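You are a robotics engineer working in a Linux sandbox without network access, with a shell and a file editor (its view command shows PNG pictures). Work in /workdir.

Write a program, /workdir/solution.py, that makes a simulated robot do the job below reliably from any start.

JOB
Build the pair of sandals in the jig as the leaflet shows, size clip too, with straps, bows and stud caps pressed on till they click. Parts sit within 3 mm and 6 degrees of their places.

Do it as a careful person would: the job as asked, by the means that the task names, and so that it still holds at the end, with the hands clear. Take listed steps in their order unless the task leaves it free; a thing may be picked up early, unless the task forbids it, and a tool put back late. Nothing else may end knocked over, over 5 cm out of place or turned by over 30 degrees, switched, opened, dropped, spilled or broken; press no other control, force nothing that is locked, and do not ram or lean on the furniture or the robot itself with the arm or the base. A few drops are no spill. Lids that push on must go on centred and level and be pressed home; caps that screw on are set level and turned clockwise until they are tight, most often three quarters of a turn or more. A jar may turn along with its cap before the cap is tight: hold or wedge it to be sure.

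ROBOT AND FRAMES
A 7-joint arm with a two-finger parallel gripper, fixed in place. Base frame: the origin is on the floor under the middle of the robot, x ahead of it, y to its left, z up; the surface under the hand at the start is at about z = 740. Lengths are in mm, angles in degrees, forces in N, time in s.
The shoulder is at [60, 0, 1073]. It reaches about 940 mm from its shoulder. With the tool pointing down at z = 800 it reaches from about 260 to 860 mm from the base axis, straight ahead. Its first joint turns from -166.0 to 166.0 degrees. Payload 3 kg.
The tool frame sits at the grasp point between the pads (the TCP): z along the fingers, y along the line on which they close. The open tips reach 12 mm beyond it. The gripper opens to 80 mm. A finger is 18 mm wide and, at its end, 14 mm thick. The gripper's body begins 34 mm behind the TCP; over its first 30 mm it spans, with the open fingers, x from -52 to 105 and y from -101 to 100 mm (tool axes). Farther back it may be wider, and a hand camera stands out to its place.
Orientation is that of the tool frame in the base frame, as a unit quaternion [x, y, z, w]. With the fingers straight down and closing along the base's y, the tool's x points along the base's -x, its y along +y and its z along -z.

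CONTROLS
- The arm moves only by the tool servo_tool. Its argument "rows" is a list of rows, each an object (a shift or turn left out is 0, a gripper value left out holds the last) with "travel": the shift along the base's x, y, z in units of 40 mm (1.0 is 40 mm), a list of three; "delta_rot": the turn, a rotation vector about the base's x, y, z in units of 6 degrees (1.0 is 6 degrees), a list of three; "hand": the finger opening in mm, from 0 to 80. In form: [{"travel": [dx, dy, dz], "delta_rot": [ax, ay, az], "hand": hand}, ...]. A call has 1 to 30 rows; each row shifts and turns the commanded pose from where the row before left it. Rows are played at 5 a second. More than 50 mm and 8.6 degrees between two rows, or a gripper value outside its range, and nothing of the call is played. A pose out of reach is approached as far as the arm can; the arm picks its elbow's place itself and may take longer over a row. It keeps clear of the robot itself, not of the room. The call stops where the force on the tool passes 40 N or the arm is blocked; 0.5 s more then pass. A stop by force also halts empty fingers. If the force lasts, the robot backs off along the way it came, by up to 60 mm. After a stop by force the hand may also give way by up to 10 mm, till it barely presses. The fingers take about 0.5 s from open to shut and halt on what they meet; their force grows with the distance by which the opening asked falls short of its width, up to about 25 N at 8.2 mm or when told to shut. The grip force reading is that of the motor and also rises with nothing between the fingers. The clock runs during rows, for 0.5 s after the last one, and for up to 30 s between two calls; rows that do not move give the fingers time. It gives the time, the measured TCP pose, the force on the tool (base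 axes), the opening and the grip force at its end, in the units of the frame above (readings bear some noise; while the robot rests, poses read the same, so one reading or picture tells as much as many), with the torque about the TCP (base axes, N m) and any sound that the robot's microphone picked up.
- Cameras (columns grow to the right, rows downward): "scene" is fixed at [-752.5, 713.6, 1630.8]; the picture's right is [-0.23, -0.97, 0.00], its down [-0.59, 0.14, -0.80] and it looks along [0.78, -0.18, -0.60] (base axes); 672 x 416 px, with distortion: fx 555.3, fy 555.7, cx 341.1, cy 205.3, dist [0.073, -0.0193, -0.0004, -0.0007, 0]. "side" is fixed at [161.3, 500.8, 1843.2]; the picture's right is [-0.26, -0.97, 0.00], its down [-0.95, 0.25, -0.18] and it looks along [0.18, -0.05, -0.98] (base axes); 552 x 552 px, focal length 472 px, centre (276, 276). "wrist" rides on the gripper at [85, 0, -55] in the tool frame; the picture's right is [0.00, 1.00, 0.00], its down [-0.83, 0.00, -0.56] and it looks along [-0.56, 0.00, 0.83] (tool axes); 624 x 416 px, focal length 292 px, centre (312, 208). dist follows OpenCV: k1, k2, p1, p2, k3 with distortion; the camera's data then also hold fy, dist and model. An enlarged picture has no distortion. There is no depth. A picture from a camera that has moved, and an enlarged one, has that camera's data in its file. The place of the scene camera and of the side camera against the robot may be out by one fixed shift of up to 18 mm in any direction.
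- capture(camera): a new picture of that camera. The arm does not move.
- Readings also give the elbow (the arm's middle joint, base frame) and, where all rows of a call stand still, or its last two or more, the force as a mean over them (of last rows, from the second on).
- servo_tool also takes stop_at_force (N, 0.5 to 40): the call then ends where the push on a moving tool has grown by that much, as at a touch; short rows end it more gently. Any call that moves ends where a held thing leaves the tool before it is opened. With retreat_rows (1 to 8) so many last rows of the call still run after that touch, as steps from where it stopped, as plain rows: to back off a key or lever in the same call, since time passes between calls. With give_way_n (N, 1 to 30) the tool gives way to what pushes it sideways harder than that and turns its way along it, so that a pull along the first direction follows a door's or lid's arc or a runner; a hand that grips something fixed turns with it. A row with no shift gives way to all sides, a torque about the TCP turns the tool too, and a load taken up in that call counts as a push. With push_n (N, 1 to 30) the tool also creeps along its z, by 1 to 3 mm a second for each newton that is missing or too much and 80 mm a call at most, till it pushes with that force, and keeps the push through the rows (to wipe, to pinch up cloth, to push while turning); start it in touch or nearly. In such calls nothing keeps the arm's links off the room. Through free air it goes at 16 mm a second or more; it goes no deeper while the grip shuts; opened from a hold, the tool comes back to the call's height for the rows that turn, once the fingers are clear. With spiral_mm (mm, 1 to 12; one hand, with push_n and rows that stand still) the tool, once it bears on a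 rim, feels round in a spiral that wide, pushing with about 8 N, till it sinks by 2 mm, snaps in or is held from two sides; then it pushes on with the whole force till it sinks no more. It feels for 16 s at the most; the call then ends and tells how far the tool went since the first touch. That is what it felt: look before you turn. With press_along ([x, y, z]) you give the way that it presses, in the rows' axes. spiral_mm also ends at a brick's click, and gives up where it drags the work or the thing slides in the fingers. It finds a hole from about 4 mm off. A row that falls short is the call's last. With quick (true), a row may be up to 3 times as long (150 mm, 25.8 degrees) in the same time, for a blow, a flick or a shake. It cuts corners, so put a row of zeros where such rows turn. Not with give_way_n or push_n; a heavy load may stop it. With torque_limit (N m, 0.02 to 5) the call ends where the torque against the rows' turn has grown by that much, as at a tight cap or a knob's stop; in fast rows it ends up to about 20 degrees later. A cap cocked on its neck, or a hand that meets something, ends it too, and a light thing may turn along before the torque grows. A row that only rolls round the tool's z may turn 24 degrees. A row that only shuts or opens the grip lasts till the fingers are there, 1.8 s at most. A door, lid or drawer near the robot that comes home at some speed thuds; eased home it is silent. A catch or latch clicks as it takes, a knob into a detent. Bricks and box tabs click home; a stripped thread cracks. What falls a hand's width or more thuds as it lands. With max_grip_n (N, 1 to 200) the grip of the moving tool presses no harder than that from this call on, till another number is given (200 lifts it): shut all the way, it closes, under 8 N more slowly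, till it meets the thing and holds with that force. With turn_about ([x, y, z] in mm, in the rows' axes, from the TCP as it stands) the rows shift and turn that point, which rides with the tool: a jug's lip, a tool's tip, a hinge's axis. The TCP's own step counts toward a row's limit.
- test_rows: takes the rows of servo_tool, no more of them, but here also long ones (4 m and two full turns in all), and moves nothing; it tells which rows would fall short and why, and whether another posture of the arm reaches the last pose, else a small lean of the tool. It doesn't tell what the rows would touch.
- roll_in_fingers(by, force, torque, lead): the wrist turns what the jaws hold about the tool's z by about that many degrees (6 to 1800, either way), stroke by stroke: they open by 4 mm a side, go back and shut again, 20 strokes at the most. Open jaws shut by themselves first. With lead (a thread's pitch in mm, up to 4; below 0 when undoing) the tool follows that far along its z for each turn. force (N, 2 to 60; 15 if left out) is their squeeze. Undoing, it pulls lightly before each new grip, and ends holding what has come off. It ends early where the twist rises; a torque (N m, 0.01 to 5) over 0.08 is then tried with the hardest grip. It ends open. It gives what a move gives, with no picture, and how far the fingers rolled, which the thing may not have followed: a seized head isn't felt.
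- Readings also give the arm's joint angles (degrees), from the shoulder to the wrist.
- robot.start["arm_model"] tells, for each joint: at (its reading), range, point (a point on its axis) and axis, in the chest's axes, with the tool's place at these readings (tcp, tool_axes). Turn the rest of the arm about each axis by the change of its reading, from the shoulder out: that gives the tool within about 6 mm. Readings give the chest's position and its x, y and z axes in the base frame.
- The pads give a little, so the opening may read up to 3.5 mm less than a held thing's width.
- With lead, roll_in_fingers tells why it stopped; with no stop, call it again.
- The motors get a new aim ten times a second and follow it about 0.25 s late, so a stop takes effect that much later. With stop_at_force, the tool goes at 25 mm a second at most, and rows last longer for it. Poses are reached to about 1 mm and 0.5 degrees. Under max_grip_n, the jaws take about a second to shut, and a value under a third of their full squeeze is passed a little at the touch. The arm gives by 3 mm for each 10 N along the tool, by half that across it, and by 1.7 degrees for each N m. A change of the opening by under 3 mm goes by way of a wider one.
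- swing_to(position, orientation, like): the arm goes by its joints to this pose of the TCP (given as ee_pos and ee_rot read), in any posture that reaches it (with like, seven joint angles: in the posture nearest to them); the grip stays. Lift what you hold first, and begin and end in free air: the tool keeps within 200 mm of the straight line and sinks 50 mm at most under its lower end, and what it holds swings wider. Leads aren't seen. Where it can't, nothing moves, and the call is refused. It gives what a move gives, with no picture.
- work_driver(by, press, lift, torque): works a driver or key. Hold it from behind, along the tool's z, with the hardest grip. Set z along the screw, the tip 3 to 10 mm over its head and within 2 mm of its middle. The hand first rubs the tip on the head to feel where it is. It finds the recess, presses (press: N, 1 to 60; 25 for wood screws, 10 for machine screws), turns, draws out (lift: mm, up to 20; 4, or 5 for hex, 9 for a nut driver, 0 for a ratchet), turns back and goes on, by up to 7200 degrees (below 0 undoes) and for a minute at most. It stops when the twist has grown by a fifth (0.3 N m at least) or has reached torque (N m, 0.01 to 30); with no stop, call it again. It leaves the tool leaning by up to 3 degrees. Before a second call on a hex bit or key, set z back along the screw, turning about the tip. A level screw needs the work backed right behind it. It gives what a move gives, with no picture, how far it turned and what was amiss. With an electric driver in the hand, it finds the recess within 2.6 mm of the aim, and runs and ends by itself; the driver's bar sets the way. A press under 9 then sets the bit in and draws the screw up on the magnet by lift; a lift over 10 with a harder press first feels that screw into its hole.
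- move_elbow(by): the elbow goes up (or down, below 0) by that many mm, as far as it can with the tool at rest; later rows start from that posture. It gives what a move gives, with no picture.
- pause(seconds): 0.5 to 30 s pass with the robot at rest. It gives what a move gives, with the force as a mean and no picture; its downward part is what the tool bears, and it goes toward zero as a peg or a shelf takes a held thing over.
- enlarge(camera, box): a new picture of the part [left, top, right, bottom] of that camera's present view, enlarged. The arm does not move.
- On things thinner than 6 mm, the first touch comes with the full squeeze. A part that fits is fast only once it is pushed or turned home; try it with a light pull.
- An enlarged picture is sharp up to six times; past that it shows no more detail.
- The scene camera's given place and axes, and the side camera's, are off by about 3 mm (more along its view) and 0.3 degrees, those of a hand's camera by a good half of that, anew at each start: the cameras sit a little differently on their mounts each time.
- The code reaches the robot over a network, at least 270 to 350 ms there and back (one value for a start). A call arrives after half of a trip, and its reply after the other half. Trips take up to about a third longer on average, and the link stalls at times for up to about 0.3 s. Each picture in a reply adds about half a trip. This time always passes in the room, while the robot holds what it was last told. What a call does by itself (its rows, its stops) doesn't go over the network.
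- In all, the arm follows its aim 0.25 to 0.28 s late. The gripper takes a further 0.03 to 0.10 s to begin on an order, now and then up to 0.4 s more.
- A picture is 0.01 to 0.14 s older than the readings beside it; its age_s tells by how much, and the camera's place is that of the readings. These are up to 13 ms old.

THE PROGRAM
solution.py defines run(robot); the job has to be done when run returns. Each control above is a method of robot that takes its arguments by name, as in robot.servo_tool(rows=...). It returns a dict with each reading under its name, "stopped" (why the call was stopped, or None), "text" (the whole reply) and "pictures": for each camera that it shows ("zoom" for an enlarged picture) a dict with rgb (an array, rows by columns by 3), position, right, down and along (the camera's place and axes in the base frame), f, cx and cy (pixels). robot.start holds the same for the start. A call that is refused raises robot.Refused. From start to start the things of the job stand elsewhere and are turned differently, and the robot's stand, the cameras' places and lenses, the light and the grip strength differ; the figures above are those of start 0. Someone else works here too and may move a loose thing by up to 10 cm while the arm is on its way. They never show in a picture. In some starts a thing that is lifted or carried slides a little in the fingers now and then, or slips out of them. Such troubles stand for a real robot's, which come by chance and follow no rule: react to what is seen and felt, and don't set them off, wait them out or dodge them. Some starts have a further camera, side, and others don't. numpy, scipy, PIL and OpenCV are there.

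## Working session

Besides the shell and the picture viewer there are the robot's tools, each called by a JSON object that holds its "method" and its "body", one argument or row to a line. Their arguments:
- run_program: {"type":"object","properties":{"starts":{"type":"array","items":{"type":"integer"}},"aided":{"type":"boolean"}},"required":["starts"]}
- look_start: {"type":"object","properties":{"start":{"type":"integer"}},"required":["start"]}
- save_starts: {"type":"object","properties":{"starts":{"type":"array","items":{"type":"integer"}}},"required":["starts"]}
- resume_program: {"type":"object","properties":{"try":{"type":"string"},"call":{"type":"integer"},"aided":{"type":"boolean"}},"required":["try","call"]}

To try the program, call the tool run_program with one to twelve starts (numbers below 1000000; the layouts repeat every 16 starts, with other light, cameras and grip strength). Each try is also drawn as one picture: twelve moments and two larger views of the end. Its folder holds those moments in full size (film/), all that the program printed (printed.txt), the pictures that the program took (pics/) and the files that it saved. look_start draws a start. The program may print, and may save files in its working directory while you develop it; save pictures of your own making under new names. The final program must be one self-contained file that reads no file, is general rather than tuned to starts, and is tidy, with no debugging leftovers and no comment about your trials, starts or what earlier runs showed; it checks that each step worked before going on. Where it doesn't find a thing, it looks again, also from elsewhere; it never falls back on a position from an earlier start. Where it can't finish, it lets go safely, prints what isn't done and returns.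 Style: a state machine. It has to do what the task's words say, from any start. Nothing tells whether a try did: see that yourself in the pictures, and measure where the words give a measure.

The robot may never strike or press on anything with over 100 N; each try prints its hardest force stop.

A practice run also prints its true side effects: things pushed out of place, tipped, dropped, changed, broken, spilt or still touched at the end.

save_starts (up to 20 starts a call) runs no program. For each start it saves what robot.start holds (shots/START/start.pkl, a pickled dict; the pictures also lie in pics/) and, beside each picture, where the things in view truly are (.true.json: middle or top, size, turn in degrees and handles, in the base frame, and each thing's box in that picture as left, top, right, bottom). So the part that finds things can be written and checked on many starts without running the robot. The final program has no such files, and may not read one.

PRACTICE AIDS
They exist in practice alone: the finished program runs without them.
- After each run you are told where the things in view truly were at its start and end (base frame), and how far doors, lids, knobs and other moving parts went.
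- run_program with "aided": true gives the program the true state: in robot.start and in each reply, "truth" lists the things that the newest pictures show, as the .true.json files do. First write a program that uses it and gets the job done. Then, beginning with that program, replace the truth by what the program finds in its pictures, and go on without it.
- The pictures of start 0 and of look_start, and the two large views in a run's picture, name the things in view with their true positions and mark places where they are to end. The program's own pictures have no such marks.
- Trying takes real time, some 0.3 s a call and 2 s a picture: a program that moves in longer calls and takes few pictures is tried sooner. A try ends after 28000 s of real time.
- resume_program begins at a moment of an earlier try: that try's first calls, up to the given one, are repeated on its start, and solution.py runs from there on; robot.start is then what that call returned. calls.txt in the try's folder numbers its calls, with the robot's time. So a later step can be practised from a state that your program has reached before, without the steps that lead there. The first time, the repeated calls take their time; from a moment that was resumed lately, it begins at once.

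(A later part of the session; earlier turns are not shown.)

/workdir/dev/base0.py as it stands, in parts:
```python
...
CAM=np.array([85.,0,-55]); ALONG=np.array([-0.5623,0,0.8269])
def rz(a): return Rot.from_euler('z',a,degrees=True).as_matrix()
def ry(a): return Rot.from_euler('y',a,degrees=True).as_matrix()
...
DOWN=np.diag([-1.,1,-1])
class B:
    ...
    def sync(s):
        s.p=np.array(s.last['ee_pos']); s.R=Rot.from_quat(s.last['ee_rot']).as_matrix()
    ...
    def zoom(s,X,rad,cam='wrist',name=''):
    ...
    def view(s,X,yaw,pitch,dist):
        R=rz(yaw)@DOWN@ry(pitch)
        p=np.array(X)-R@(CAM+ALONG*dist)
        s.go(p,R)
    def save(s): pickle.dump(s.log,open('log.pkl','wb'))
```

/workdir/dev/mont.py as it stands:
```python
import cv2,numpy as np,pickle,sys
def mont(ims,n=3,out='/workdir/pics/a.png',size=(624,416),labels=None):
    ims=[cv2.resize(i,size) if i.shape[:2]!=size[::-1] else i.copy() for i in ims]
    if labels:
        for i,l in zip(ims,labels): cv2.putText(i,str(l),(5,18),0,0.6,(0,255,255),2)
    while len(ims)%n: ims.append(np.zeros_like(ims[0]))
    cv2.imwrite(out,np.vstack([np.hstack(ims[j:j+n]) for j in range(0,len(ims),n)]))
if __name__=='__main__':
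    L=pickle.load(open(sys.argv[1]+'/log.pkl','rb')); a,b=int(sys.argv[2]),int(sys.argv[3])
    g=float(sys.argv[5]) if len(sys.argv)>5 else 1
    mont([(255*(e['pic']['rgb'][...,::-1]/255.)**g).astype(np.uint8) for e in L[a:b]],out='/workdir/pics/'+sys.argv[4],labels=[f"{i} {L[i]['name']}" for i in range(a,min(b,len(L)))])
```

View /workdir/pics/a.png

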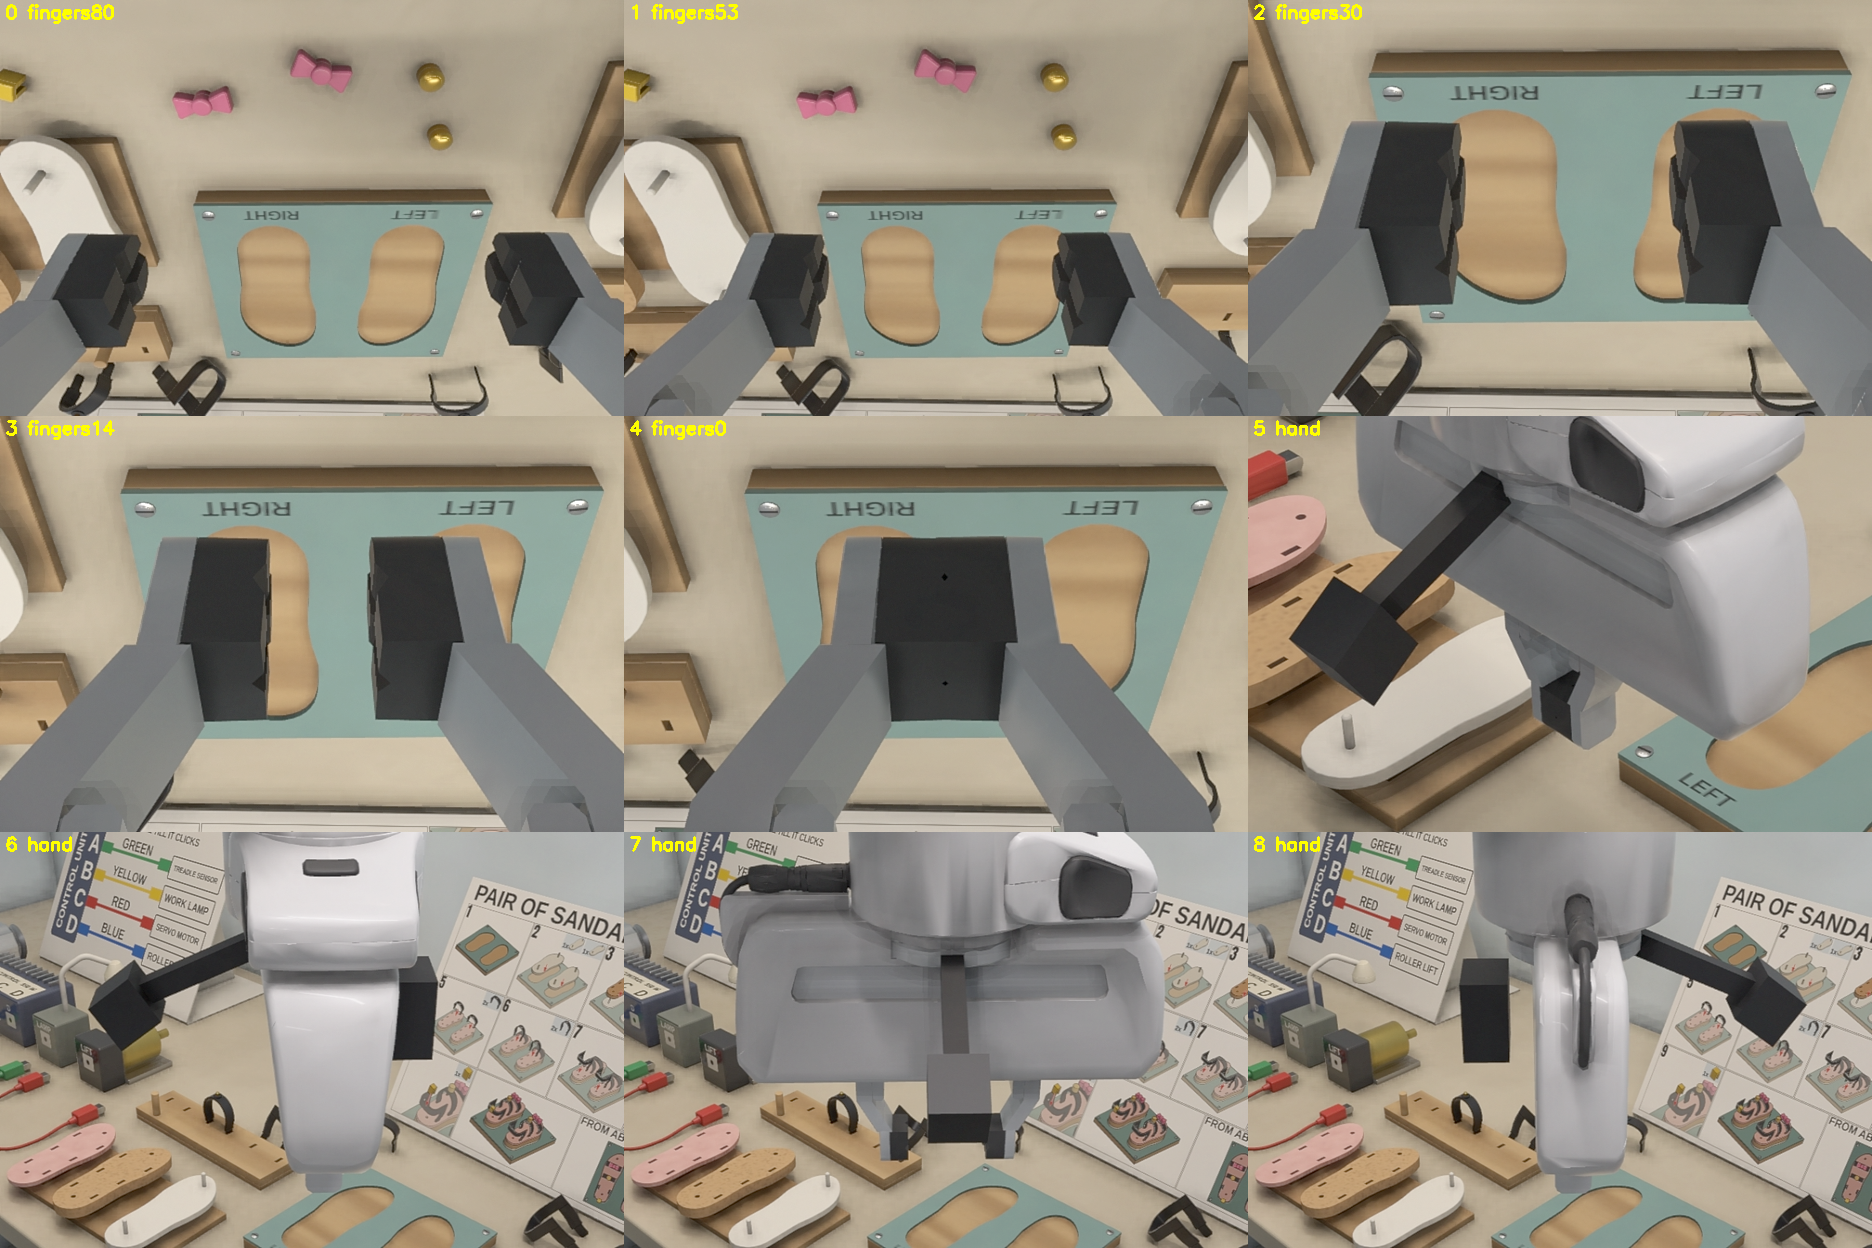

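```bash
cd /workdir; cat dev/base0.py > solution.py; cat >> solution.py <<'E'
def run(robot):
    np.set_printoptions(suppress=True,precision=2,linewidth=170)
    b=B(robot)
    X=np.array([603,258,772.])
    b.view(X,0,34.2,170)
    ref=None
    def meas(tag):
        nonlocal ref
        r=robot.enlarge(camera='wrist',box=[252,168,372,248]); P=r['pictures']['zoom']
        g=cv2.cvtColor(P['rgb'],cv2.COLOR_RGB2GRAY).astype(np.float32); g=cv2.GaussianBlur(g,(0,0),1)-cv2.GaussianBlur(g,(0,0),8)
        A=np.array([P['right'],P['down'],P['along']]).T
        if ref is None: ref=(g,np.array(b.last['ee_pos']),P['position'],A,np.array(b.last['joint angles']))
        s,_=cv2.phaseCorrelate(ref[0],g)
        hit=P['position']+A[:,2]*170-ref[2]-ref[3][:,2]*170
        print(tag,'ee',np.array(b.last['ee_pos'])-ref[1],'cam',P['position']-ref[2],'hit',hit[:2],'img',(-(s[0]*A[:,0]+s[1]*A[:,1])*170/P['f'])[:2],'rot',np.degrees(Rot.from_matrix(A@ref[3].T).as_rotvec()),b.last['ee_rot'])
    meas('ref')
    def mv(d,n=1,hold=0,rot=(0,0,0),**kw):
        b.last=robot.servo_tool(rows=[dict(travel=(np.array(d)/40/n).tolist(),delta_rot=(np.array(rot)/6/n).tolist())]*n+[dict(travel=[0,0,0])]*hold,**kw); meas(f'{d} {rot[2]} n{n} h{hold}')
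    for i in range(5): mv([0.2,0,0])
    for i in range(5): mv([-0.2,0,0])
    for i in range(4): mv([0,0.5,0],hold=3)
    for i in range(2): mv([0,0,0],hold=3)
    for i in range(4): mv([0,-1,0],n=4)
    for i in range(4): mv([0.02,0,0])
    for i in range(4): mv([0,0,0],rot=(0,0,0.2))
    for i in range(4): mv([3*(-1)**i,0,0],n=6,hold=5)
E
```

```text
(no output)
```

{"method": "run_program", "body": {
  "starts": [3],
  "aided": true
}}

```text
start 3: the program ran to its end; ended at 69 s after 66 calls; force stops 0; side effects: none; picture: runs/005_start3/film.png
truly, at the start (base frame, mm): rubber outsole middle [538.0, 320.0, 772.0], turned -44.0 degrees; cork midsole middle [182.0, 594.0, 766.0], turned -43.0 degrees; pink footbed middle [668.0, 195.0, 762.0], turned -44.0 degrees; rubber outsole middle [248.0, 534.0, 772.0], turned -43.0 degrees; cork midsole middle [603.0, 258.0, 766.0], turned -44.0 degrees; pink footbed middle [116.0, 655.0, 762.0], turned -43.0 degrees; size clip middle [476.0, 238.0, 747.0], turned 115.0 degrees; heel strap middle [383.0, 713.0, 748.0], turned 134.0 degrees; instep strap middle [298.0, 726.0, 774.0], turned -46.0 degrees; toe strap middle [499.0, 699.0, 762.0], turned 155.0 degrees; pink bow middle [411.0, 322.0, 745.0], turned -37.0 degrees; gold stud cap middle [309.0, 402.0, 746.0], turned -149.0 degrees; heel strap middle [679.0, 507.0, 748.0], turned -117.0 degrees; instep strap middle [721.0, 370.0, 774.0], turned -44.0 degrees; toe strap middle [744.0, 438.0, 762.0], turned -10.0 degrees; pink bow middle [349.0, 356.0, 745.0], turned 113.0 degrees
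truly, at the end (base frame, mm): rubber outsole middle [538.0, 320.0, 772.0], turned -44.0 degrees; cork midsole middle [182.0, 594.0, 766.0], turned -43.0 degrees; pink footbed middle [668.0, 195.0, 762.0], turned -44.0 degrees; rubber outsole middle [248.0, 534.0, 772.0], turned -43.0 degrees; cork midsole middle [603.0, 258.0, 766.0], turned -44.0 degrees; pink footbed middle [116.0, 655.0, 762.0], turned -43.0 degrees; size clip middle [476.0, 238.0, 747.0], turned 115.0 degrees; heel strap middle [383.0, 713.0, 748.0], turned 134.0 degrees; instep strap middle [298.0, 726.0, 774.0], turned -46.0 degrees; toe strap middle [499.0, 699.0, 762.0], turned 155.0 degrees; pink bow middle [411.0, 322.0, 745.0], turned -37.0 degrees; gold stud cap middle [309.0, 402.0, 746.0], turned -149.0 degrees; heel strap middle [679.0, 507.0, 748.0], turned -117.0 degrees; instep strap middle [721.0, 370.0, 774.0], turned -44.0 degrees; toe strap middle [744.0, 438.0, 762.0], turned -10.0 degrees; pink bow middle [349.0, 356.0, 745.0], turned 113.0 degrees
it [-0.23  3.6 ] img [-0.06  4.02] rot [ 0.   -0.06  0.02] [-0.002, 0.956, 0.001, -0.293]
[0, -1, 0] 0 n4 h0 ee [-0.5  1.9 -0.2] cam [-0.4  2.9  0.3] hit [-0.26  2.92] img [-0.18  2.8 ] rot [ 0.01 -0.05  0.01] [-0.002, 0.956, 0.001, -0.293]
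[0, -1, 0] 0 n4 h0 ee [-0.8  1.1 -0.3] cam [-0.5  1.7  0.7] hit [-0.33  1.72] img [-0.18  1.78] rot [ 0.01 -0.06  0.02] [-0.002, 0.956, 0.001, -0.293]
[0, -1, 0] 0 n4 h0 ee [-0.7  1.2 -0.2] cam [-0.5  1.7  0.6] hit [-0.33  1.72] img [-1.56  0.06] rot [ 0.01 -0.06  0.02] [-0.002, 0.956, 0.001, -0.293]
[0, -1, 0] 0 n4 h0 ee [-0.6  0.3 -0.1] cam [-0.7  0.8  0.5] hit [-0.53  0.77] img [-1.05  0.06] rot [-0.01 -0.06  0.02] [-0.002, 0.956, 0.001, -0.293]
[0.02, 0, 0] 0 n1 h0 ee [-0.6  0.4 -0.2] cam [-0.8  0.8  0.5] hit [-0.63  0.77] img [-1.11  0.07] rot [-0.01 -0.06  0.02] [-0.002, 0.956, 0.001, -0.293]
[0.02, 0, 0] 0 n1 h0 ee [-0.6  0.4 -0.2] cam [-0.8  0.8  0.5] hit [-0.65  0.77] img [-1.11  0.09] rot [-0.01 -0.05  0.02] [-0.002, 0.956, 0.001, -0.293]
[0.02, 0, 0] 0 n1 h0 ee [-0.6  0.4 -0.2] cam [-0.8  0.8  0.5] hit [-0.63  0.77] img [-1.1   0.08] rot [-0.01 -0.06  0.02] [-0.002, 0.956, 0.001, -0.293]
[0.02, 0, 0] 0 n1 h0 ee [-0.6  0.4 -0.2] cam [-0.8  0.8  0.5] hit [-0.63  0.77] img [-0.97  0.03] rot [-0.01 -0.06  0.02] [-0.002, 0.956, 0.001, -0.293]
[0, 0, 0] 0.2 n1 h0 ee [-0.6  0.4 -0.2] cam [-0.8  0.8  0.5] hit [-0.63  0.77] img [-1.06  0.06] rot [-0.01 -0.06  0.02] [-0.002, 0.956, 0.001, -0.293]
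[0, 0, 0] 0.2 n1 h0 ee [-0.6  0.4 -0.2] cam [-0.8  0.8  0.5] hit [-0.63  0.77] img [-1.05  0.07] rot [-0.01 -0.06  0.02] [-0.002, 0.956, 0.001, -0.293]
[0, 0, 0] 0.2 n1 h0 ee [-0.6  0.5 -0.1] cam [-0.8  0.5  0.5] hit [-0.63  0.47] img [-0.09  0.63] rot [-0.01 -0.06  0.53] [-0.006, 0.956, 0.0, -0.293]
[0, 0, 0] 0.2 n1 h0 ee [-0.6  0.4 -0.2] cam [-0.8  0.5  0.5] hit [-0.65  0.47] img [-0.91 -0.05] rot [-0.01 -0.06  0.52] [-0.006, 0.956, 0.0, -0.293]
[3, 0, 0] 0 n6 h5 ee [ 2.   0.3 -0.8] cam [ 2.1  0.2 -0.2] hit [2.29 0.18] img [2.05 0.05] rot [-0.01 -0.07  0.52] [-0.006, 0.956, 0.0, -0.293]
[-3, 0, 0] 0 n6 h5 ee [ 0.1 -0.7 -0.9] cam [ 0.2 -0.6 -0.2] hit [ 0.35 -0.6 ] img [-0.   -0.88] rot [-0.   -0.05  0.53] [-0.006, 0.956, 0.0, -0.293]
[3, 0, 0] 0 n6 h5 ee [ 2.7 -0.6 -0.8] cam [ 2.6 -0.3  0.1] hit [ 2.77 -0.27] img [ 3.13 -0.15] rot [ 0.01 -0.06  0.52] [-0.006, 0.956, 0.0, -0.293]
[-3, 0, 0] 0 n6 h5 ee [-0.3 -0.7 -0.5] cam [-0.2 -0.3 -0.1] hit [-0.05 -0.35] img [ 0.04 -0.16] rot [-0.02 -0.06  0.52] [-0.006, 0.956, 0.0, -0.293]
```

```bash
cd /workdir; tr -s ' ' < runs/005_start3/printed.txt | cut -c1-150 | head -24
```

```text
go 8 err [ 0.76 -1.1 1.07] [ 0.21 -0.01 0.29] None [23.4, 52.7, -5.0, 69.0, 14.6, 91.3, 14.9] F [0.8, 0.4, -0.2] w 79.8 1.0s 2.3
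ref ee [0. 0. 0.] cam [0. 0. 0.] hit [-0. -0.] img [ 0. -0.06] rot [-0. -0. -0.] [-0.003, 0.956, 0.001, -0.294]
[0.2, 0, 0] 0 n1 h0 ee [-0.5 -0.3 -0.3] cam [-0.1 0.2 0.2] hit [0.05 0.2 ] img [0.06 0.3 ] rot [ 0. -0.05 0.01] [-0.002, 0.956, 0.001, -0.293]
[0.2, 0, 0] 0 n1 h0 ee [-0.3 0.9 -0.4] cam [-0.1 1. 0.1] hit [0.05 0.95] img [-0. 1.27] rot [-0.02 -0.05 0.01] [-0.002, 0.956, 0.001, -0.293]
[0.2, 0, 0] 0 n1 h0 ee [-0.4 0.8 -0.4] cam [-0.1 1. 0.2] hit [0.07 0.95] img [0.02 1.23] rot [-0.02 -0.06 0.01] [-0.002, 0.956, 0.001, -0.293]
[0.2, 0, 0] 0 n1 h0 ee [-0.4 0.8 -0.4] cam [-0.1 1. 0.2] hit [0.07 0.95] img [0.01 1.27] rot [-0.02 -0.06 0.01] [-0.002, 0.956, 0.001, -0.293]
[0.2, 0, 0] 0 n1 h0 ee [ 0.8 0.4 -0.5] cam [1. 1.1 0.3] hit [1.15 1.08] img [ 0.1 -0.08] rot [-0.01 -0.05 -0. ] [-0.002, 0.956, 0.001, -0.293]
[-0.2, 0, 0] 0 n1 h0 ee [ 0.7 0.5 -0.5] cam [1. 1.1 0.3] hit [1.14 1.07] img [ 0.11 -0.07] rot [-0.01 -0.05 -0. ] [-0.002, 0.956, 0.001, -0.293]
[-0.2, 0, 0] 0 n1 h0 ee [ 0.7 0.5 -0.5] cam [1. 1.1 0.3] hit [1.15 1.07] img [ 0.09 -0.06] rot [-0.01 -0.05 0.01] [-0.002, 0.956, 0.001, -0.293]
[-0.2, 0, 0] 0 n1 h0 ee [-0.4 0.7 -0.7] cam [-0.2 1.4 0.4] hit [-0.01 1.42] img [0.01 1.27] rot [ 0.01 -0.06 0.01] [-0.002, 0.956, 0.001, -0.293]
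[-0.2, 0, 0] 0 n1 h0 ee [-0.3 0.7 -0.6] cam [-0.2 1.4 0.4] hit [-0.01 1.42] img [0.01 1.23] rot [ 0.01 -0.06 0.01] [-0.002, 0.956, 0.001, -0.293]
[-0.2, 0, 0] 0 n1 h0 ee [-0.3 0.7 -0.6] cam [-0.2 1.4 0.4] hit [-0.01 1.42] img [0.01 1.22] rot [ 0.01 -0.06 0.01] [-0.002, 0.956, 0.001, -0.293]
[0, 0.5, 0] 0 n1 h3 ee [-1.3 1.7 -0.7] cam [-1.1 2.3 0.4] hit [-0.88 2.28] img [-0.99 2.28] rot [-0.01 -0.07 0.01] [-0.002, 0.956, 0.001, -0.293]
[0, 0.5, 0] 0 n1 h3 ee [-1.4 1.7 -0.7] cam [-1.1 2.3 0.4] hit [-0.9 2.28] img [-0.99 2.28] rot [-0.01 -0.07 0.01] [-0.002, 0.956, 0.001, -0.293]
[0, 0.5, 0] 0 n1 h3 ee [-1.4 2.6 -0.5] cam [-1.1 3.2 0.2] hit [-0.93 3.23] img [-1. 3.3] rot [ 0.01 -0.06 0.03] [-0.002, 0.956, 0.001, -0.293]
[0, 0.5, 0] 0 n1 h3 ee [-0.4 3.1 -1.3] cam [-0.4 3.6 -0.3] hit [-0.21 3.6 ] img [-0.06 3.99] rot [ 0. -0.06 0.02] [-0.002, 0.956, 0.001, -0.293]
[0, 0, 0] 0 n1 h3 ee [-0.5 3.1 -1.3] cam [-0.4 3.6 -0.4] hit [-0.23 3.58] img [-0.05 4.01] rot [-0.01 -0.06 0.02] [-0.002, 0.956, 0.001, -0.293]
[0, 0, 0] 0 n1 h3 ee [-0.5 3.1 -1.3] cam [-0.4 3.6 -0.4] hit [-0.23 3.6 ] img [-0.06 4.02] rot [ 0. -0.06 0.02] [-0.002, 0.956, 0.001, -0.293]
[0, -1, 0] 0 n4 h0 ee [-0.5 1.9 -0.2] cam [-0.4 2.9 0.3] hit [-0.26 2.92] img [-0.18 2.8 ] rot [ 0.01 -0.05 0.01] [-0.002, 0.956, 0.001, -0.293]
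[0, -1, 0] 0 n4 h0 ee [-0.8 1.1 -0.3] cam [-0.5 1.7 0.7] hit [-0.33 1.72] img [-0.18 1.78] rot [ 0.01 -0.06 0.02] [-0.002, 0.956, 0.001, -0.293]
[0, -1, 0] 0 n4 h0 ee [-0.7 1.2 -0.2] cam [-0.5 1.7 0.6] hit [-0.33 1.72] img [-1.56 0.06] rot [ 0.01 -0.06 0.02] [-0.002, 0.956, 0.001, -0.293]
[0, -1, 0] 0 n4 h0 ee [-0.6 0.3 -0.1] cam [-0.7 0.8 0.5] hit [-0.53 0.77] img [-1.05 0.06] rot [-0.01 -0.06 0.02] [-0.002, 0.956, 0.001, -0.293]
[0.02, 0, 0] 0 n1 h0 ee [-0.6 0.4 -0.2] cam [-0.8 0.8 0.5] hit [-0.63 0.77] img [-1.11 0.07] rot [-0.01 -0.06 0.02] [-0.002, 0.956, 0.001, -0.293]
[0.02, 0, 0] 0 n1 h0 ee [-0.6 0.4 -0.2] cam [-0.8 0.8 0.5] hit [-0.65 0.77] img [-1.11 0.09] rot [-0.01 -0.05 0.02] [-0.002, 0.956, 0.001, -0.293]
```

```bash
cd /workdir; cat dev/base0.py > solution.py; cat >> solution.py <<'E'
def run(robot):
    np.set_printoptions(suppress=True,precision=2,linewidth=170,floatmode='fixed')
    b=B(robot); out=open('out.txt','w')
    X=np.array([603,258,772.])
    b.view(X,0,34.2,170)
    ref=None; W=np.eye(2,3,dtype=np.float32); cum=np.zeros(3); rec=[]
    def meas(tag,d):
        nonlocal ref,W
        r=robot.enlarge(camera='wrist',box=[222,148,402,268]); P=r['pictures']['zoom']
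        g=cv2.cvtColor(P['rgb'],cv2.COLOR_RGB2GRAY).astype(np.float32); g=cv2.GaussianBlur(g,(0,0),2)-cv2.GaussianBlur(g,(0,0),12)
        A=np.array([P['right'],P['down'],P['along']]).T
        if ref is None: ref=(g,np.array(b.last['ee_pos']),P['position'],A,np.array(b.last['joint angles'])); print(ref[1],ref[2],file=out)
        m=np.zeros(g.shape,np.uint8); cv2.circle(m,(312,208),125,255,-1)
        _,W=cv2.findTransformECC(ref[0],g,W,cv2.MOTION_AFFINE,(3,200,1e-6),m,1)
        s=W@[312,208,1]-[312,208]; dz=170*(1/np.sqrt(np.linalg.det(W[:,:2]))-1)
        img=-(s[0]*A[:,0]+s[1]*A[:,1])*170/P['f']; img[2]=dz
        print(tag,'cum',cum,'ee',np.array(b.last['ee_pos'])-ref[1],'cam',P['position']-ref[2],'img',img,file=out)
        rec.append((cum.copy(),np.array(b.last['ee_pos']),P['position'],img,b.last['joint angles']))
    meas('ref',0)
    def mv(d,n=1,hold=0,rot=(0,0,0),**kw):
        cum[:]+=d
        b.last=robot.servo_tool(rows=[dict(travel=(np.array(d)/40/n).tolist(),delta_rot=(np.array(rot)/6/n).tolist())]*n+[dict(travel=[0,0,0])]*hold,**kw); meas(f'h{hold}',d)
    for i in range(12): mv([0.2,0,0],hold=2)
    for i in range(12): mv([-0.2,0,0],hold=2)
    for i in range(6): mv([0,1,0],hold=2)
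    for i in range(6): mv([0,-1,0],hold=2)
    for i in range(8): mv([0,0,5*(-1)**i],n=3,hold=2)
    pickle.dump(rec,open('rec.pkl','wb')); out.close()
E
```

```text
(no output)
```

{"method": "run_program", "body": {
  "starts": [3],
  "aided": true
}}

```text
start 3: the program ran to its end; ended at 102 s after 90 calls; force stops 0; side effects: none; picture: runs/006_start3/film.png
truly, at the start (base frame, mm): rubber outsole middle [538.0, 320.0, 772.0], turned -44.0 degrees; cork midsole middle [182.0, 594.0, 766.0], turned -43.0 degrees; pink footbed middle [668.0, 195.0, 762.0], turned -44.0 degrees; rubber outsole middle [248.0, 534.0, 772.0], turned -43.0 degrees; cork midsole middle [603.0, 258.0, 766.0], turned -44.0 degrees; pink footbed middle [116.0, 655.0, 762.0], turned -43.0 degrees; size clip middle [476.0, 238.0, 747.0], turned 115.0 degrees; heel strap middle [383.0, 713.0, 748.0], turned 134.0 degrees; instep strap middle [298.0, 726.0, 774.0], turned -46.0 degrees; toe strap middle [499.0, 699.0, 762.0], turned 155.0 degrees; pink bow middle [411.0, 322.0, 745.0], turned -37.0 degrees; gold stud cap middle [309.0, 402.0, 746.0], turned -149.0 degrees; heel strap middle [679.0, 507.0, 748.0], turned -117.0 degrees; instep strap middle [721.0, 370.0, 774.0], turned -44.0 degrees; toe strap middle [744.0, 438.0, 762.0], turned -10.0 degrees; pink bow middle [349.0, 356.0, 745.0], turned 113.0 degrees
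truly, at the end (base frame, mm): rubber outsole middle [538.0, 320.0, 772.0], turned -44.0 degrees; cork midsole middle [182.0, 594.0, 766.0], turned -43.0 degrees; pink footbed middle [668.0, 195.0, 762.0], turned -44.0 degrees; rubber outsole middle [248.0, 534.0, 772.0], turned -43.0 degrees; cork midsole middle [603.0, 258.0, 766.0], turned -44.0 degrees; pink footbed middle [116.0, 655.0, 762.0], turned -43.0 degrees; size clip middle [476.0, 238.0, 747.0], turned 115.0 degrees; heel strap middle [383.0, 713.0, 748.0], turned 134.0 degrees; instep strap middle [298.0, 726.0, 774.0], turned -46.0 degrees; toe strap middle [499.0, 699.0, 762.0], turned 155.0 degrees; pink bow middle [411.0, 322.0, 745.0], turned -37.0 degrees; gold stud cap middle [309.0, 402.0, 746.0], turned -149.0 degrees; heel strap middle [679.0, 507.0, 748.0], turned -117.0 degrees; instep strap middle [721.0, 370.0, 774.0], turned -44.0 degrees; toe strap middle [744.0, 438.0, 762.0], turned -10.0 degrees; pink bow middle [349.0, 356.0, 745.0], turned 113.0 degrees
go 8 err [ 0.76 -1.10  1.07] [ 0.21 -0.01  0.29] None [23.4, 52.7, -5.0, 69.0, 14.6, 91.3, 14.9] F [0.8, 0.4, -0.2] w 79.8 0.8s 2.3
```

```bash
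cd /workdir; sed -E 's/(\.[0-9])0/\1/g; s/h2 cum//; s/[][]//g' runs/006_start3/out.txt | tr -s ' '
```

```text
643.1 256.9 849.8 603.4 254.8 942.0
ref cum 0.0 0.0 0.0 ee 0.0 0.0 0.0 cam 0.0 0.0 0.0 img 0.0 0.0 0.0
 0.2 0.0 0.0 ee -0.5 -0.3 -0.3 cam -0.1 0.2 0.2 img 0.02 0.33 0.17
 0.4 0.0 0.0 ee -0.4 0.6 -0.5 cam -0.3 1.3 0.1 img 0.03 1.3 0.1
 0.6 0.0 0.0 ee -0.4 0.6 -0.5 cam -0.3 1.3 0.2 img 0.05 1.32 0.13
 0.8 0.0 0.0 ee -0.4 0.6 -0.5 cam -0.3 1.3 0.2 img 0.05 1.33 0.15
 1.0 0.0 0.0 ee 0.7 0.9 -0.5 cam 0.8 1.4 0.2 img 1.06 1.3 0.13
 1.2 0.0 0.0 ee 0.6 0.9 -0.5 cam 0.8 1.4 0.2 img 1.07 1.31 0.14
 1.4 0.0 0.0 ee 0.6 0.9 -0.5 cam 0.8 1.4 0.2 img 1.08 1.3 0.15
 1.6 0.0 0.0 ee 0.6 0.9 -0.5 cam 0.8 1.4 0.2 img 1.07 1.31 0.14
 1.8 0.0 0.0 ee 0.6 0.9 -0.5 cam 0.8 1.4 0.2 img 1.08 1.3 0.13
 2.0 0.0 0.0 ee 0.7 0.9 -0.5 cam 0.8 1.4 0.2 img 1.07 1.31 0.15
 2.2 0.0 0.0 ee 0.6 0.9 -0.5 cam 0.8 1.4 0.2 img 1.07 1.31 0.13
 2.4 0.0 0.0 ee 1.9 0.6 -0.4 cam 1.7 1.4 0.4 img 2.12 1.31 0.02
 2.2 0.0 0.0 ee 1.9 0.7 -0.4 cam 1.7 1.4 0.4 img 2.12 1.3 0.02
 2.0 0.0 0.0 ee 1.9 0.7 -0.4 cam 1.7 1.4 0.4 img 2.11 1.3 0.05
 1.8 0.0 0.0 ee 1.9 0.7 -0.4 cam 1.7 1.4 0.4 img 2.11 1.3 0.04
 1.6 0.0 0.0 ee 0.9 0.8 -0.4 cam 0.8 1.1 0.3 img 1.11 1.31 0.15
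 1.4 0.0 0.0 ee 0.9 0.8 -0.4 cam 0.8 1.1 0.3 img 1.11 1.31 0.18
 1.2 0.0 0.0 ee 0.9 0.8 -0.4 cam 0.8 1.1 0.3 img 1.11 1.3 0.1
 1.0 0.0 0.0 ee 0.9 0.8 -0.4 cam 0.8 1.1 0.3 img 1.1 1.3 0.12
 0.8 0.0 0.0 ee -0.2 1.8 -0.3 cam -0.1 2.4 0.3 img 0.14 2.35 0.12
 0.6 0.0 0.0 ee -0.3 0.7 -0.3 cam -0.2 1.3 0.3 img 0.1 1.35 0.17
 0.4 0.0 0.0 ee -0.3 0.7 -0.4 cam -0.2 1.3 0.2 img 0.08 1.32 0.22
 0.2 0.0 0.0 ee -0.3 0.7 -0.4 cam -0.2 1.3 0.2 img 0.08 1.31 0.19
 0.0 0.0 0.0 ee -0.3 0.7 -0.4 cam -0.2 1.3 0.2 img 0.08 1.32 0.17
 0.0 1.0 0.0 ee -0.8 1.8 -0.7 cam -0.6 2.6 0.0 img -0.37 2.48 -0.09
 0.0 2.0 0.0 ee -0.7 3.0 -0.5 cam -0.6 3.6 0.0 img -0.36 3.51 -0.05
 0.0 3.0 0.0 ee -0.6 3.8 -0.6 cam -0.6 4.4 -0.1 img -0.31 4.54 -0.03
 0.0 4.0 0.0 ee -0.7 4.8 -0.3 cam -0.6 5.5 0.3 img -0.29 5.58 0.06
 0.0 5.0 0.0 ee -0.5 5.9 -0.4 cam -0.6 6.5 0.2 img -0.25 6.6 0.11
 0.0 6.0 0.0 ee -0.3 7.0 -0.6 cam -0.7 7.5 0.1 img -0.21 7.61 0.18
 0.0 5.0 0.0 ee -0.6 5.7 -0.5 cam -0.5 6.1 0.1 img -0.2 6.63 0.28
 0.0 4.0 0.0 ee -0.6 4.9 -0.4 cam -0.5 5.4 0.3 img -0.21 5.59 0.33
 0.0 3.0 0.0 ee -0.5 4.0 -0.4 cam -0.6 4.4 0.4 img -0.21 4.58 0.2
 0.0 2.0 0.0 ee -0.6 2.8 -0.5 cam -0.5 3.5 0.2 img -0.22 3.59 0.17
 0.0 1.0 0.0 ee -0.6 1.8 -0.7 cam -0.7 2.3 0.1 img -0.43 2.47 -0.15
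 0.0 0.0 0.0 ee -0.9 0.8 -0.7 cam -0.6 1.2 0.2 img -0.45 1.45 -0.08
 0.0 0.0 5.0 ee -0.7 0.7 4.1 cam -0.6 1.2 4.9 img -0.41 1.42 4.71
 0.0 0.0 0.0 ee -0.7 0.5 -0.9 cam -0.8 1.2 -0.2 img -0.49 1.35 -0.24
 0.0 0.0 5.0 ee -0.9 0.6 4.0 cam -0.8 1.2 4.7 img -0.55 1.34 4.6
 0.0 0.0 0.0 ee -1.1 0.8 -0.9 cam -1.0 1.4 0.0 img -0.63 1.28 -0.33
 0.0 0.0 5.0 ee -0.9 0.4 4.9 cam -0.6 1.3 5.5 img -0.58 1.25 5.32
 0.0 0.0 0.0 ee -1.1 0.5 -0.1 cam -0.7 0.9 0.6 img -0.59 1.23 0.44
 0.0 0.0 5.0 ee -0.9 1.1 3.7 cam -0.7 1.6 4.4 img -0.49 1.64 4.44
 0.0 0.0 0.0 ee -0.9 0.9 -0.6 cam -0.9 1.5 0.2 img -0.61 1.56 -0.02
```

```bash
cd /workdir; cat > dev/m1.py <<'E'
import pickle, numpy as np, cv2
from scipy.spatial.transform import Rotation as Rot
from scipy.optimize import least_squares
from scipy.ndimage import map_coordinates, gaussian_filter1d
np.set_printoptions(suppress=True,precision=2,linewidth=150)
def pose(p=(0,0,0),R=None):
    T=np.eye(4);T[:3,3]=p
    if R is not None:T[:3,:3]=R
    return T
def tw(x): return pose(x[:3],Rot.from_rotvec(np.radians(x[3:6])).as_matrix())
def ap(T,P): return P@T[:3,:3].T+T[:3,3]
a=np.arctan2(85,125)
X0=pose((85,0,-55),np.array([[0,1,0],[-np.cos(a),0,-np.sin(a)],[-np.sin(a),0,np.cos(a)]]).T)
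def load(d,a=0,b=None):
    L=pickle.load(open(d+'/log.pkl','rb'))
    W=[e for e in L if e['name']!='hand']
    Rc=lambda e:Rot.from_matrix(np.array([e['pic'][k] for k in('right','down','along')]).T@X0[:3,:3].T)
    Q=Rot.concatenate([Rot.from_quat(e['read']['ee_rot'])*Rc(e).inv() for e in W]); 
    for e in W: e['T']=pose(e['read']['ee_pos'],(Q.mean()*Rc(e)).as_matrix())
    return L,Q
def proj(e,X,P):
    q=ap(np.linalg.inv(e['T']@X),P);p=e['pic']
    return q[:,:2]/q[:,2:]*p['f']+[p['cx']-.5,p['cy']-.5]
def back(e,X,uv,z):
    p=e['pic'];C=e['T']@X
    d=np.c_[(uv-[p['cx']-.5,p['cy']-.5])/p['f'],np.ones(len(uv))]@C[:3,:3].T
    return C[:3,3]+d*((z-C[2,3])/d[:,2:])
def edges(e,uv,n,reach,wfun=None):
    s=np.arange(-reach,reach+.01,.5); g=uv[:,None]+n[:,None]*s[None,:,None]
    pr=cv2.remap(e['pic']['rgb'].astype(np.float32),g[...,0].astype(np.float32),g[...,1].astype(np.float32),cv2.INTER_LINEAR)
    d=gaussian_filter1d(pr,2,axis=1,order=1)
    m=np.linalg.norm(d,axis=2) if wfun is None else d@np.array(wfun,float)
    k=np.clip(m.argmax(1),1,len(s)-2);i=np.arange(len(k));a,b,c=m[i,k-1],m[i,k],m[i,k+1]
    o=s[k]+.5*np.clip(.5*(a-c)/np.minimum(a-2*b+c,-1e-6),-1,1)
    ok=(uv[:,0]>reach)&(uv[:,0]<623-reach)&(uv[:,1]>reach)&(uv[:,1]<415-reach)&(b>1.5)
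    return uv+n*o[:,None],ok
if __name__=='__main__':
    L,Q=load('runs/003_start3'); print('Q',np.degrees(Q.as_rotvec()).mean(0),np.degrees(Q.as_rotvec()).std(0))
    W=L[2:]; A=np.vstack([np.c_[e['T'][:3,:3],np.eye(3)] for e in W]); y=np.concatenate([e['pic']['position']-e['T'][:3,3] for e in W])
    s=np.linalg.lstsq(A,y,rcond=None)[0];print('reported mount, base shift',s,(A@s-y).std())
    V=L[2:8]
    e=L[7];im=e['pic']['rgb'].astype(int);m=((im[...,1]-im[...,0])>10).astype(np.uint8)
    cs,h=cv2.findContours(m,cv2.RETR_CCOMP,cv2.CHAIN_APPROX_NONE);cs=sorted(cs,key=cv2.contourArea)[::-1]
    for c in cs[:3]: print(cv2.minAreaRect(back(e,X0,c[:,0].astype(float),755)[:,:2].astype(np.float32)))
    r=cv2.minAreaRect(back(e,X0,cs[0][:,0].astype(float),755)[:,:2].astype(np.float32))
    x=np.r_[r[0],755,-45,max(r[1])/2,min(r[1])/2,np.zeros(6)]
    t=np.linspace(-.97,.97,40);U=np.r_[np.c_[t,t*0-1],np.c_[t*0+1,t],np.c_[-t,t*0+1],np.c_[t*0-1,-t]];D=np.repeat([[1,0],[0,1],[-1,0],[0,-1]],40,0)
    f=lambda x,U:ap(tw([x[0],x[1],x[2],0,0,x[3]]),np.c_[U*x[4:6],U[:,0]*0])
    for reach in(14,6,3,3):
        C=[]
        for e in V:
            X=tw(x[6:])@X0;uv=proj(e,X,f(x,U));d=proj(e,X,f(x,U+D*.01))-uv;n=np.c_[-d[:,1],d[:,0]];n/=np.linalg.norm(n,axis=1)[:,None]
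            E,ok=edges(e,uv,n,reach,(1,-.5,-.5));C.append((e,U[ok],n[ok],E[ok]))
        res=lambda x:[((proj(e,tw(x[6:])@X0,f(x,u))-E)*n).sum(1) for e,u,n,E in C]
        s=least_squares(lambda x:np.concatenate(res(x)),x,loss='cauchy',f_scale=reach/8);x=s.x;print(x,[round(np.median(abs(r)),2) for r in res(x)])
    print(np.sqrt(np.diag(np.linalg.inv(s.jac.T@s.jac)))); print((tw(x[6:])@X0)[:3,3])
    ims=[cv2.resize(pickle.load(open(f'shots/{i}/start.pkl','rb'))['pictures']['wrist']['rgb'][295:375,130:215,::-1],None,fx=3,fy=3,interpolation=0) for i in range(12)]
    cv2.imwrite('pics/a.png',np.vstack([np.hstack(ims[:6]),np.hstack(ims[6:])]))
E
python3 dev/m1.py
```

```text
Q [-0.01  0.05 -0.03] [0.05 0.06 0.13]
reported mount, base shift [ 85.03  -0.01 -54.92  -0.06  -1.19  -0.29] 0.29976317040151784
((475.6241455078125, 503.34271240234375), (197.87158203125, 197.99691772460938), 45.21765899658203)
((440.6163330078125, 537.6859741210938), (160.8165283203125, 62.99665069580078), 44.783935546875)
((509.3352355957031, 469.4797058105469), (160.6619873046875, 63.622650146484375), 44.77667236328125)
[486.63 512.68 755.65 -45.27 126.13 126.27  44.5   -1.05 -67.33  -0.2    0.23   0.43] [np.float64(0.26), np.float64(0.18), np.float64(0.28), np.float64(0.16), np.float64(0.24), np.float64(0.19)]
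[486.41 512.56 755.65 -45.23 125.73 125.89  43.86  -1.1  -66.35  -0.19   0.23   0.39] [np.float64(0.25), np.float64(0.17), np.float64(0.29), np.float64(0.13), np.float64(0.22), np.float64(0.17)]
[485.78 512.06 755.65 -45.21 124.38 124.58  41.62  -1.08 -63.06  -0.17   0.24   0.36] [np.float64(0.23), np.float64(0.13), np.float64(0.27), np.float64(0.14), np.float64(0.17), np.float64(0.17)]
[485.76 512.05 755.64 -45.2  124.36 124.56  41.6   -1.09 -63.02  -0.17   0.23   0.36] [np.float64(0.22), np.float64(0.14), np.float64(0.26), np.float64(0.14), np.float64(0.17), np.float64(0.17)]
[ 4.68  4.33  0.7   0.36 10.88 10.89 18.38  0.74 27.4   0.09  0.07  0.36]
[ 126.37   -0.72 -118.36]
```

View /workdir/pics/a.png

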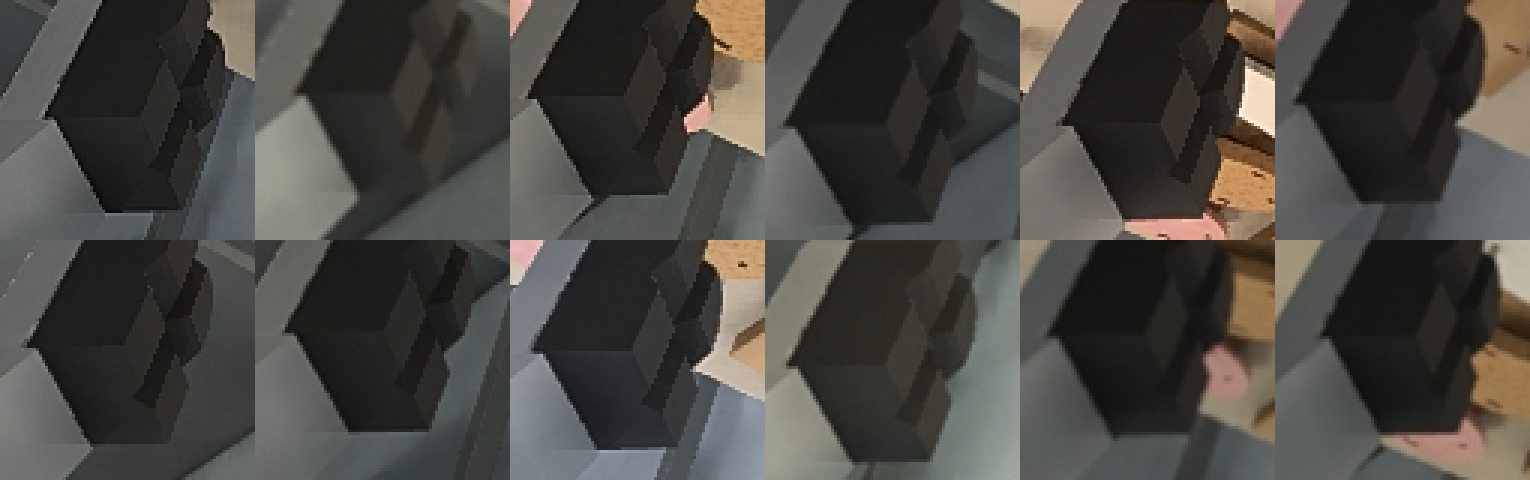

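```bash
cd /workdir; cat dev/base0.py > solution.py; cat >> solution.py <<'E'
def run(robot):
    import contextlib,io
    with contextlib.redirect_stdout(open('out.txt','w')):
        go(robot)
def go(robot):
    b=B(robot); rng=np.random.default_rng(0)
    def view(X,yaw,pitch,d,zmin=822):
        R=rz(yaw)@DOWN@ry(pitch); p=np.array(X)-R@(CAM+ALONG*d)
        if p[2]<zmin: p=p-(R@ALONG)*(zmin-p[2])/-(R@ALONG)[2]
        b.sync(); b.go(p,R,hold=2); b.sync()
    J=np.array([475,503,755.])
    for yaw,pitch,d in [(0,0,300),(-40,30,250),(-50,-10,380),(20,45,330),(45,34,240),(45,0,200),(45,-15,280),(90,10,400),(135,34,230),(160,0,260),(200,20,330),(225,40,250),(225,0,200),(135,0,220)]:
        view(J+np.r_[rng.uniform(-30,30,2),0],yaw,pitch,d); b.zoom(J,135,name='jig')
    view([580,620,830],45,0,380); b.zoom([640,680,830],300,name='leaflet')
    view([560,640,830],10,-10,380); b.zoom([640,680,830],300,name='leaflet')
    view([600,580,830],90,-10,380); b.zoom([640,680,830],300,name='leaflet')
    for nm,X,rad,views in [
        ('rack',[298,726,760],110,[(80,10,300),(10,0,300)]),
        ('srack',[182,594,760],110,[(45,30,300),(100,0,300)]),
        ('outsole',[248,534,770],58,[(135,34,200),(135,-20,220)]),
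        ('heel',[383,713,755],36,[(134,-15,200),(90,-20,220),(44,-20,200),(44,30,200),(0,0,200)]),
        ('toe',[499,699,762],28,[(65,-25,200),(30,-25,200),(100,-20,200),(65,5,190)]),
        ]:
        b.sync(); b.go([b.p[0],b.p[1],max(b.p[2],850)])
        for yaw,pitch,d in views:
            view(X,yaw,pitch,d); b.zoom(X,rad,name=nm)
    for nm,X,rad,yaw,pitch,d in [('toe',[499,699,762],26,65,-42,260),('instep',[298,726,781],30,100,-40,270),('clip',[476,238,747],14,115,-30,260)]:
        if nm=='clip': b.sync(); b.go(b.p+[0,0,60])
        view(X,yaw,pitch,d,845); b.zoom(X,rad,name=nm)
    b.save()
E
```

```text
(no output)
```

{"method": "run_program", "body": {
  "starts": [3],
  "aided": true
}}

```text
start 3: the program ran to its end; ended at 124 s after 76 calls; force stops 0; side effects: none; picture: runs/007_start3/film.png
truly, at the start (base frame, mm): rubber outsole middle [538.0, 320.0, 772.0], turned -44.0 degrees; cork midsole middle [182.0, 594.0, 766.0], turned -43.0 degrees; pink footbed middle [668.0, 195.0, 762.0], turned -44.0 degrees; rubber outsole middle [248.0, 534.0, 772.0], turned -43.0 degrees; cork midsole middle [603.0, 258.0, 766.0], turned -44.0 degrees; pink footbed middle [116.0, 655.0, 762.0], turned -43.0 degrees; size clip middle [476.0, 238.0, 747.0], turned 115.0 degrees; heel strap middle [383.0, 713.0, 748.0], turned 134.0 degrees; instep strap middle [298.0, 726.0, 774.0], turned -46.0 degrees; toe strap middle [499.0, 699.0, 762.0], turned 155.0 degrees; pink bow middle [411.0, 322.0, 745.0], turned -37.0 degrees; gold stud cap middle [309.0, 402.0, 746.0], turned -149.0 degrees; heel strap middle [679.0, 507.0, 748.0], turned -117.0 degrees; instep strap middle [721.0, 370.0, 774.0], turned -44.0 degrees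; toe strap middle [744.0, 438.0, 762.0], turned -10.0 degrees; pink bow middle [349.0, 356.0, 745.0], turned 113.0 degrees
truly, at the end (base frame, mm): rubber outsole middle [538.0, 320.0, 772.0], turned -44.0 degrees; cork midsole middle [182.0, 594.0, 766.0], turned -43.0 degrees; pink footbed middle [668.0, 195.0, 762.0], turned -44.0 degrees; rubber outsole middle [248.0, 534.0, 772.0], turned -43.0 degrees; cork midsole middle [603.0, 258.0, 766.0], turned -44.0 degrees; pink footbed middle [116.0, 655.0, 762.0], turned -43.0 degrees; size clip middle [476.0, 238.0, 747.0], turned 115.0 degrees; heel strap middle [383.0, 713.0, 748.0], turned 134.0 degrees; instep strap middle [298.0, 726.0, 774.0], turned -46.0 degrees; toe strap middle [499.0, 699.0, 762.0], turned 155.0 degrees; pink bow middle [411.0, 322.0, 745.0], turned -37.0 degrees; gold stud cap middle [309.0, 402.0, 746.0], turned -149.0 degrees; heel strap middle [679.0, 507.0, 748.0], turned -117.0 degrees; instep strap middle [721.0, 370.0, 774.0], turned -44.0 degrees; toe strap middle [744.0, 438.0, 762.0], turned -10.0 degrees; pink bow middle [349.0, 356.0, 745.0], turned 113.0 degrees
```

```bash
cd /workdir; grep -v None runs/007_start3/out.txt | grep -v zoom; python3 dev/mont.py runs/007_start3 14 23 a.png;  python3 dev/mont.py runs/007_start3 23 35 b.png 0.7
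cat > dev/m2.py <<'E'
from m1 import *
L=load('runs/003_start3')[0];L2=load('runs/007_start3')[0]
W=L[2:]+L2
V=[e for e in W if e['name']=='jig']
Rc=lambda e:Rot.from_matrix(np.array([e['pic'][k] for k in('right','down','along')]).T@X0[:3,:3].T)
for mode in('ee','cam','mix'):
    for e in W:
        Re=Rot.from_quat(e['read']['ee_rot']).as_matrix();Rr=Rc(e).as_matrix()
        e['T']={'ee':pose(e['read']['ee_pos'],Re),'cam':pose(e['pic']['position']-Rr@X0[:3,3],Rr),'mix':pose(e['read']['ee_pos'],Rr)}[mode]
    x=np.r_[475.6,503.3,755,-45,99,99,np.zeros(6)]
    t=np.linspace(-.97,.97,40);U=np.r_[np.c_[t,t*0-1],np.c_[t*0+1,t],np.c_[-t,t*0+1],np.c_[t*0-1,-t]];D=np.repeat([[1,0],[0,1],[-1,0],[0,-1]],40,0)
    f=lambda x,U:ap(tw([x[0],x[1],x[2],0,0,x[3]]),np.c_[U*x[4:6],U[:,0]*0])
    for reach in(14,6,3,3):
        C=[]
        for e in V:
            X=X0@tw(x[6:]);uv=proj(e,X,f(x,U));d=proj(e,X,f(x,U+D*.01))-uv;n=np.c_[-d[:,1],d[:,0]];n/=np.linalg.norm(n,axis=1)[:,None]
            E,ok=edges(e,uv,n,reach,(1,-.5,-.5));C.append((e,U[ok],n[ok],E[ok]))
        res=lambda x:[((proj(e,X0@tw(x[6:]),f(x,u))-E)*n).sum(1) for e,u,n,E in C]
        s=least_squares(lambda x:np.concatenate(res(x)),x,loss='cauchy',f_scale=reach/8);x=s.x
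    print(mode,x,np.array([np.median(abs(r)) for r in res(x)]))
# how the reported camera relates to the tool reading
R=np.array([Rot.from_quat(e['read']['ee_rot']).as_matrix() for e in W]);p=np.array([e['read']['ee_pos'] for e in W])
dr=np.array([np.degrees((Rc(e)*Rot.from_quat(e['read']['ee_rot']).inv()).as_rotvec()) for e in W]);dp=np.array([e['pic']['position'] for e in W])-p-R@X0[:3,3]
for nm,y in(('rot',dr),('pos',dp)):
    A=np.vstack([np.c_[r,np.eye(3)] for r in R]);s=np.linalg.lstsq(A,y.ravel(),rcond=None)[0];print(nm,s,(A@s-y.ravel()).reshape(-1,3).std(0))
    A=np.vstack([np.c_[r,np.eye(3),np.kron(np.eye(3),(q-p.mean(0))/100)] for r,q in zip(R,p)]);s=np.linalg.lstsq(A,y.ravel(),rcond=None)[0];print(nm,s,(A@s-y.ravel()).reshape(-1,3).std(0))
E
PYTHONPATH=dev python3 dev/m2.py
```

```text
Traceback (most recent call last):
  File "/workdir/dev/m2.py", line 1, in <module>
    from m1 import *
  File "/workdir/dev/m1.py", line 1, in <module>
    import pickle, numpy as np, cv2
ModuleNotFoundError: No module named 'cv2'
```

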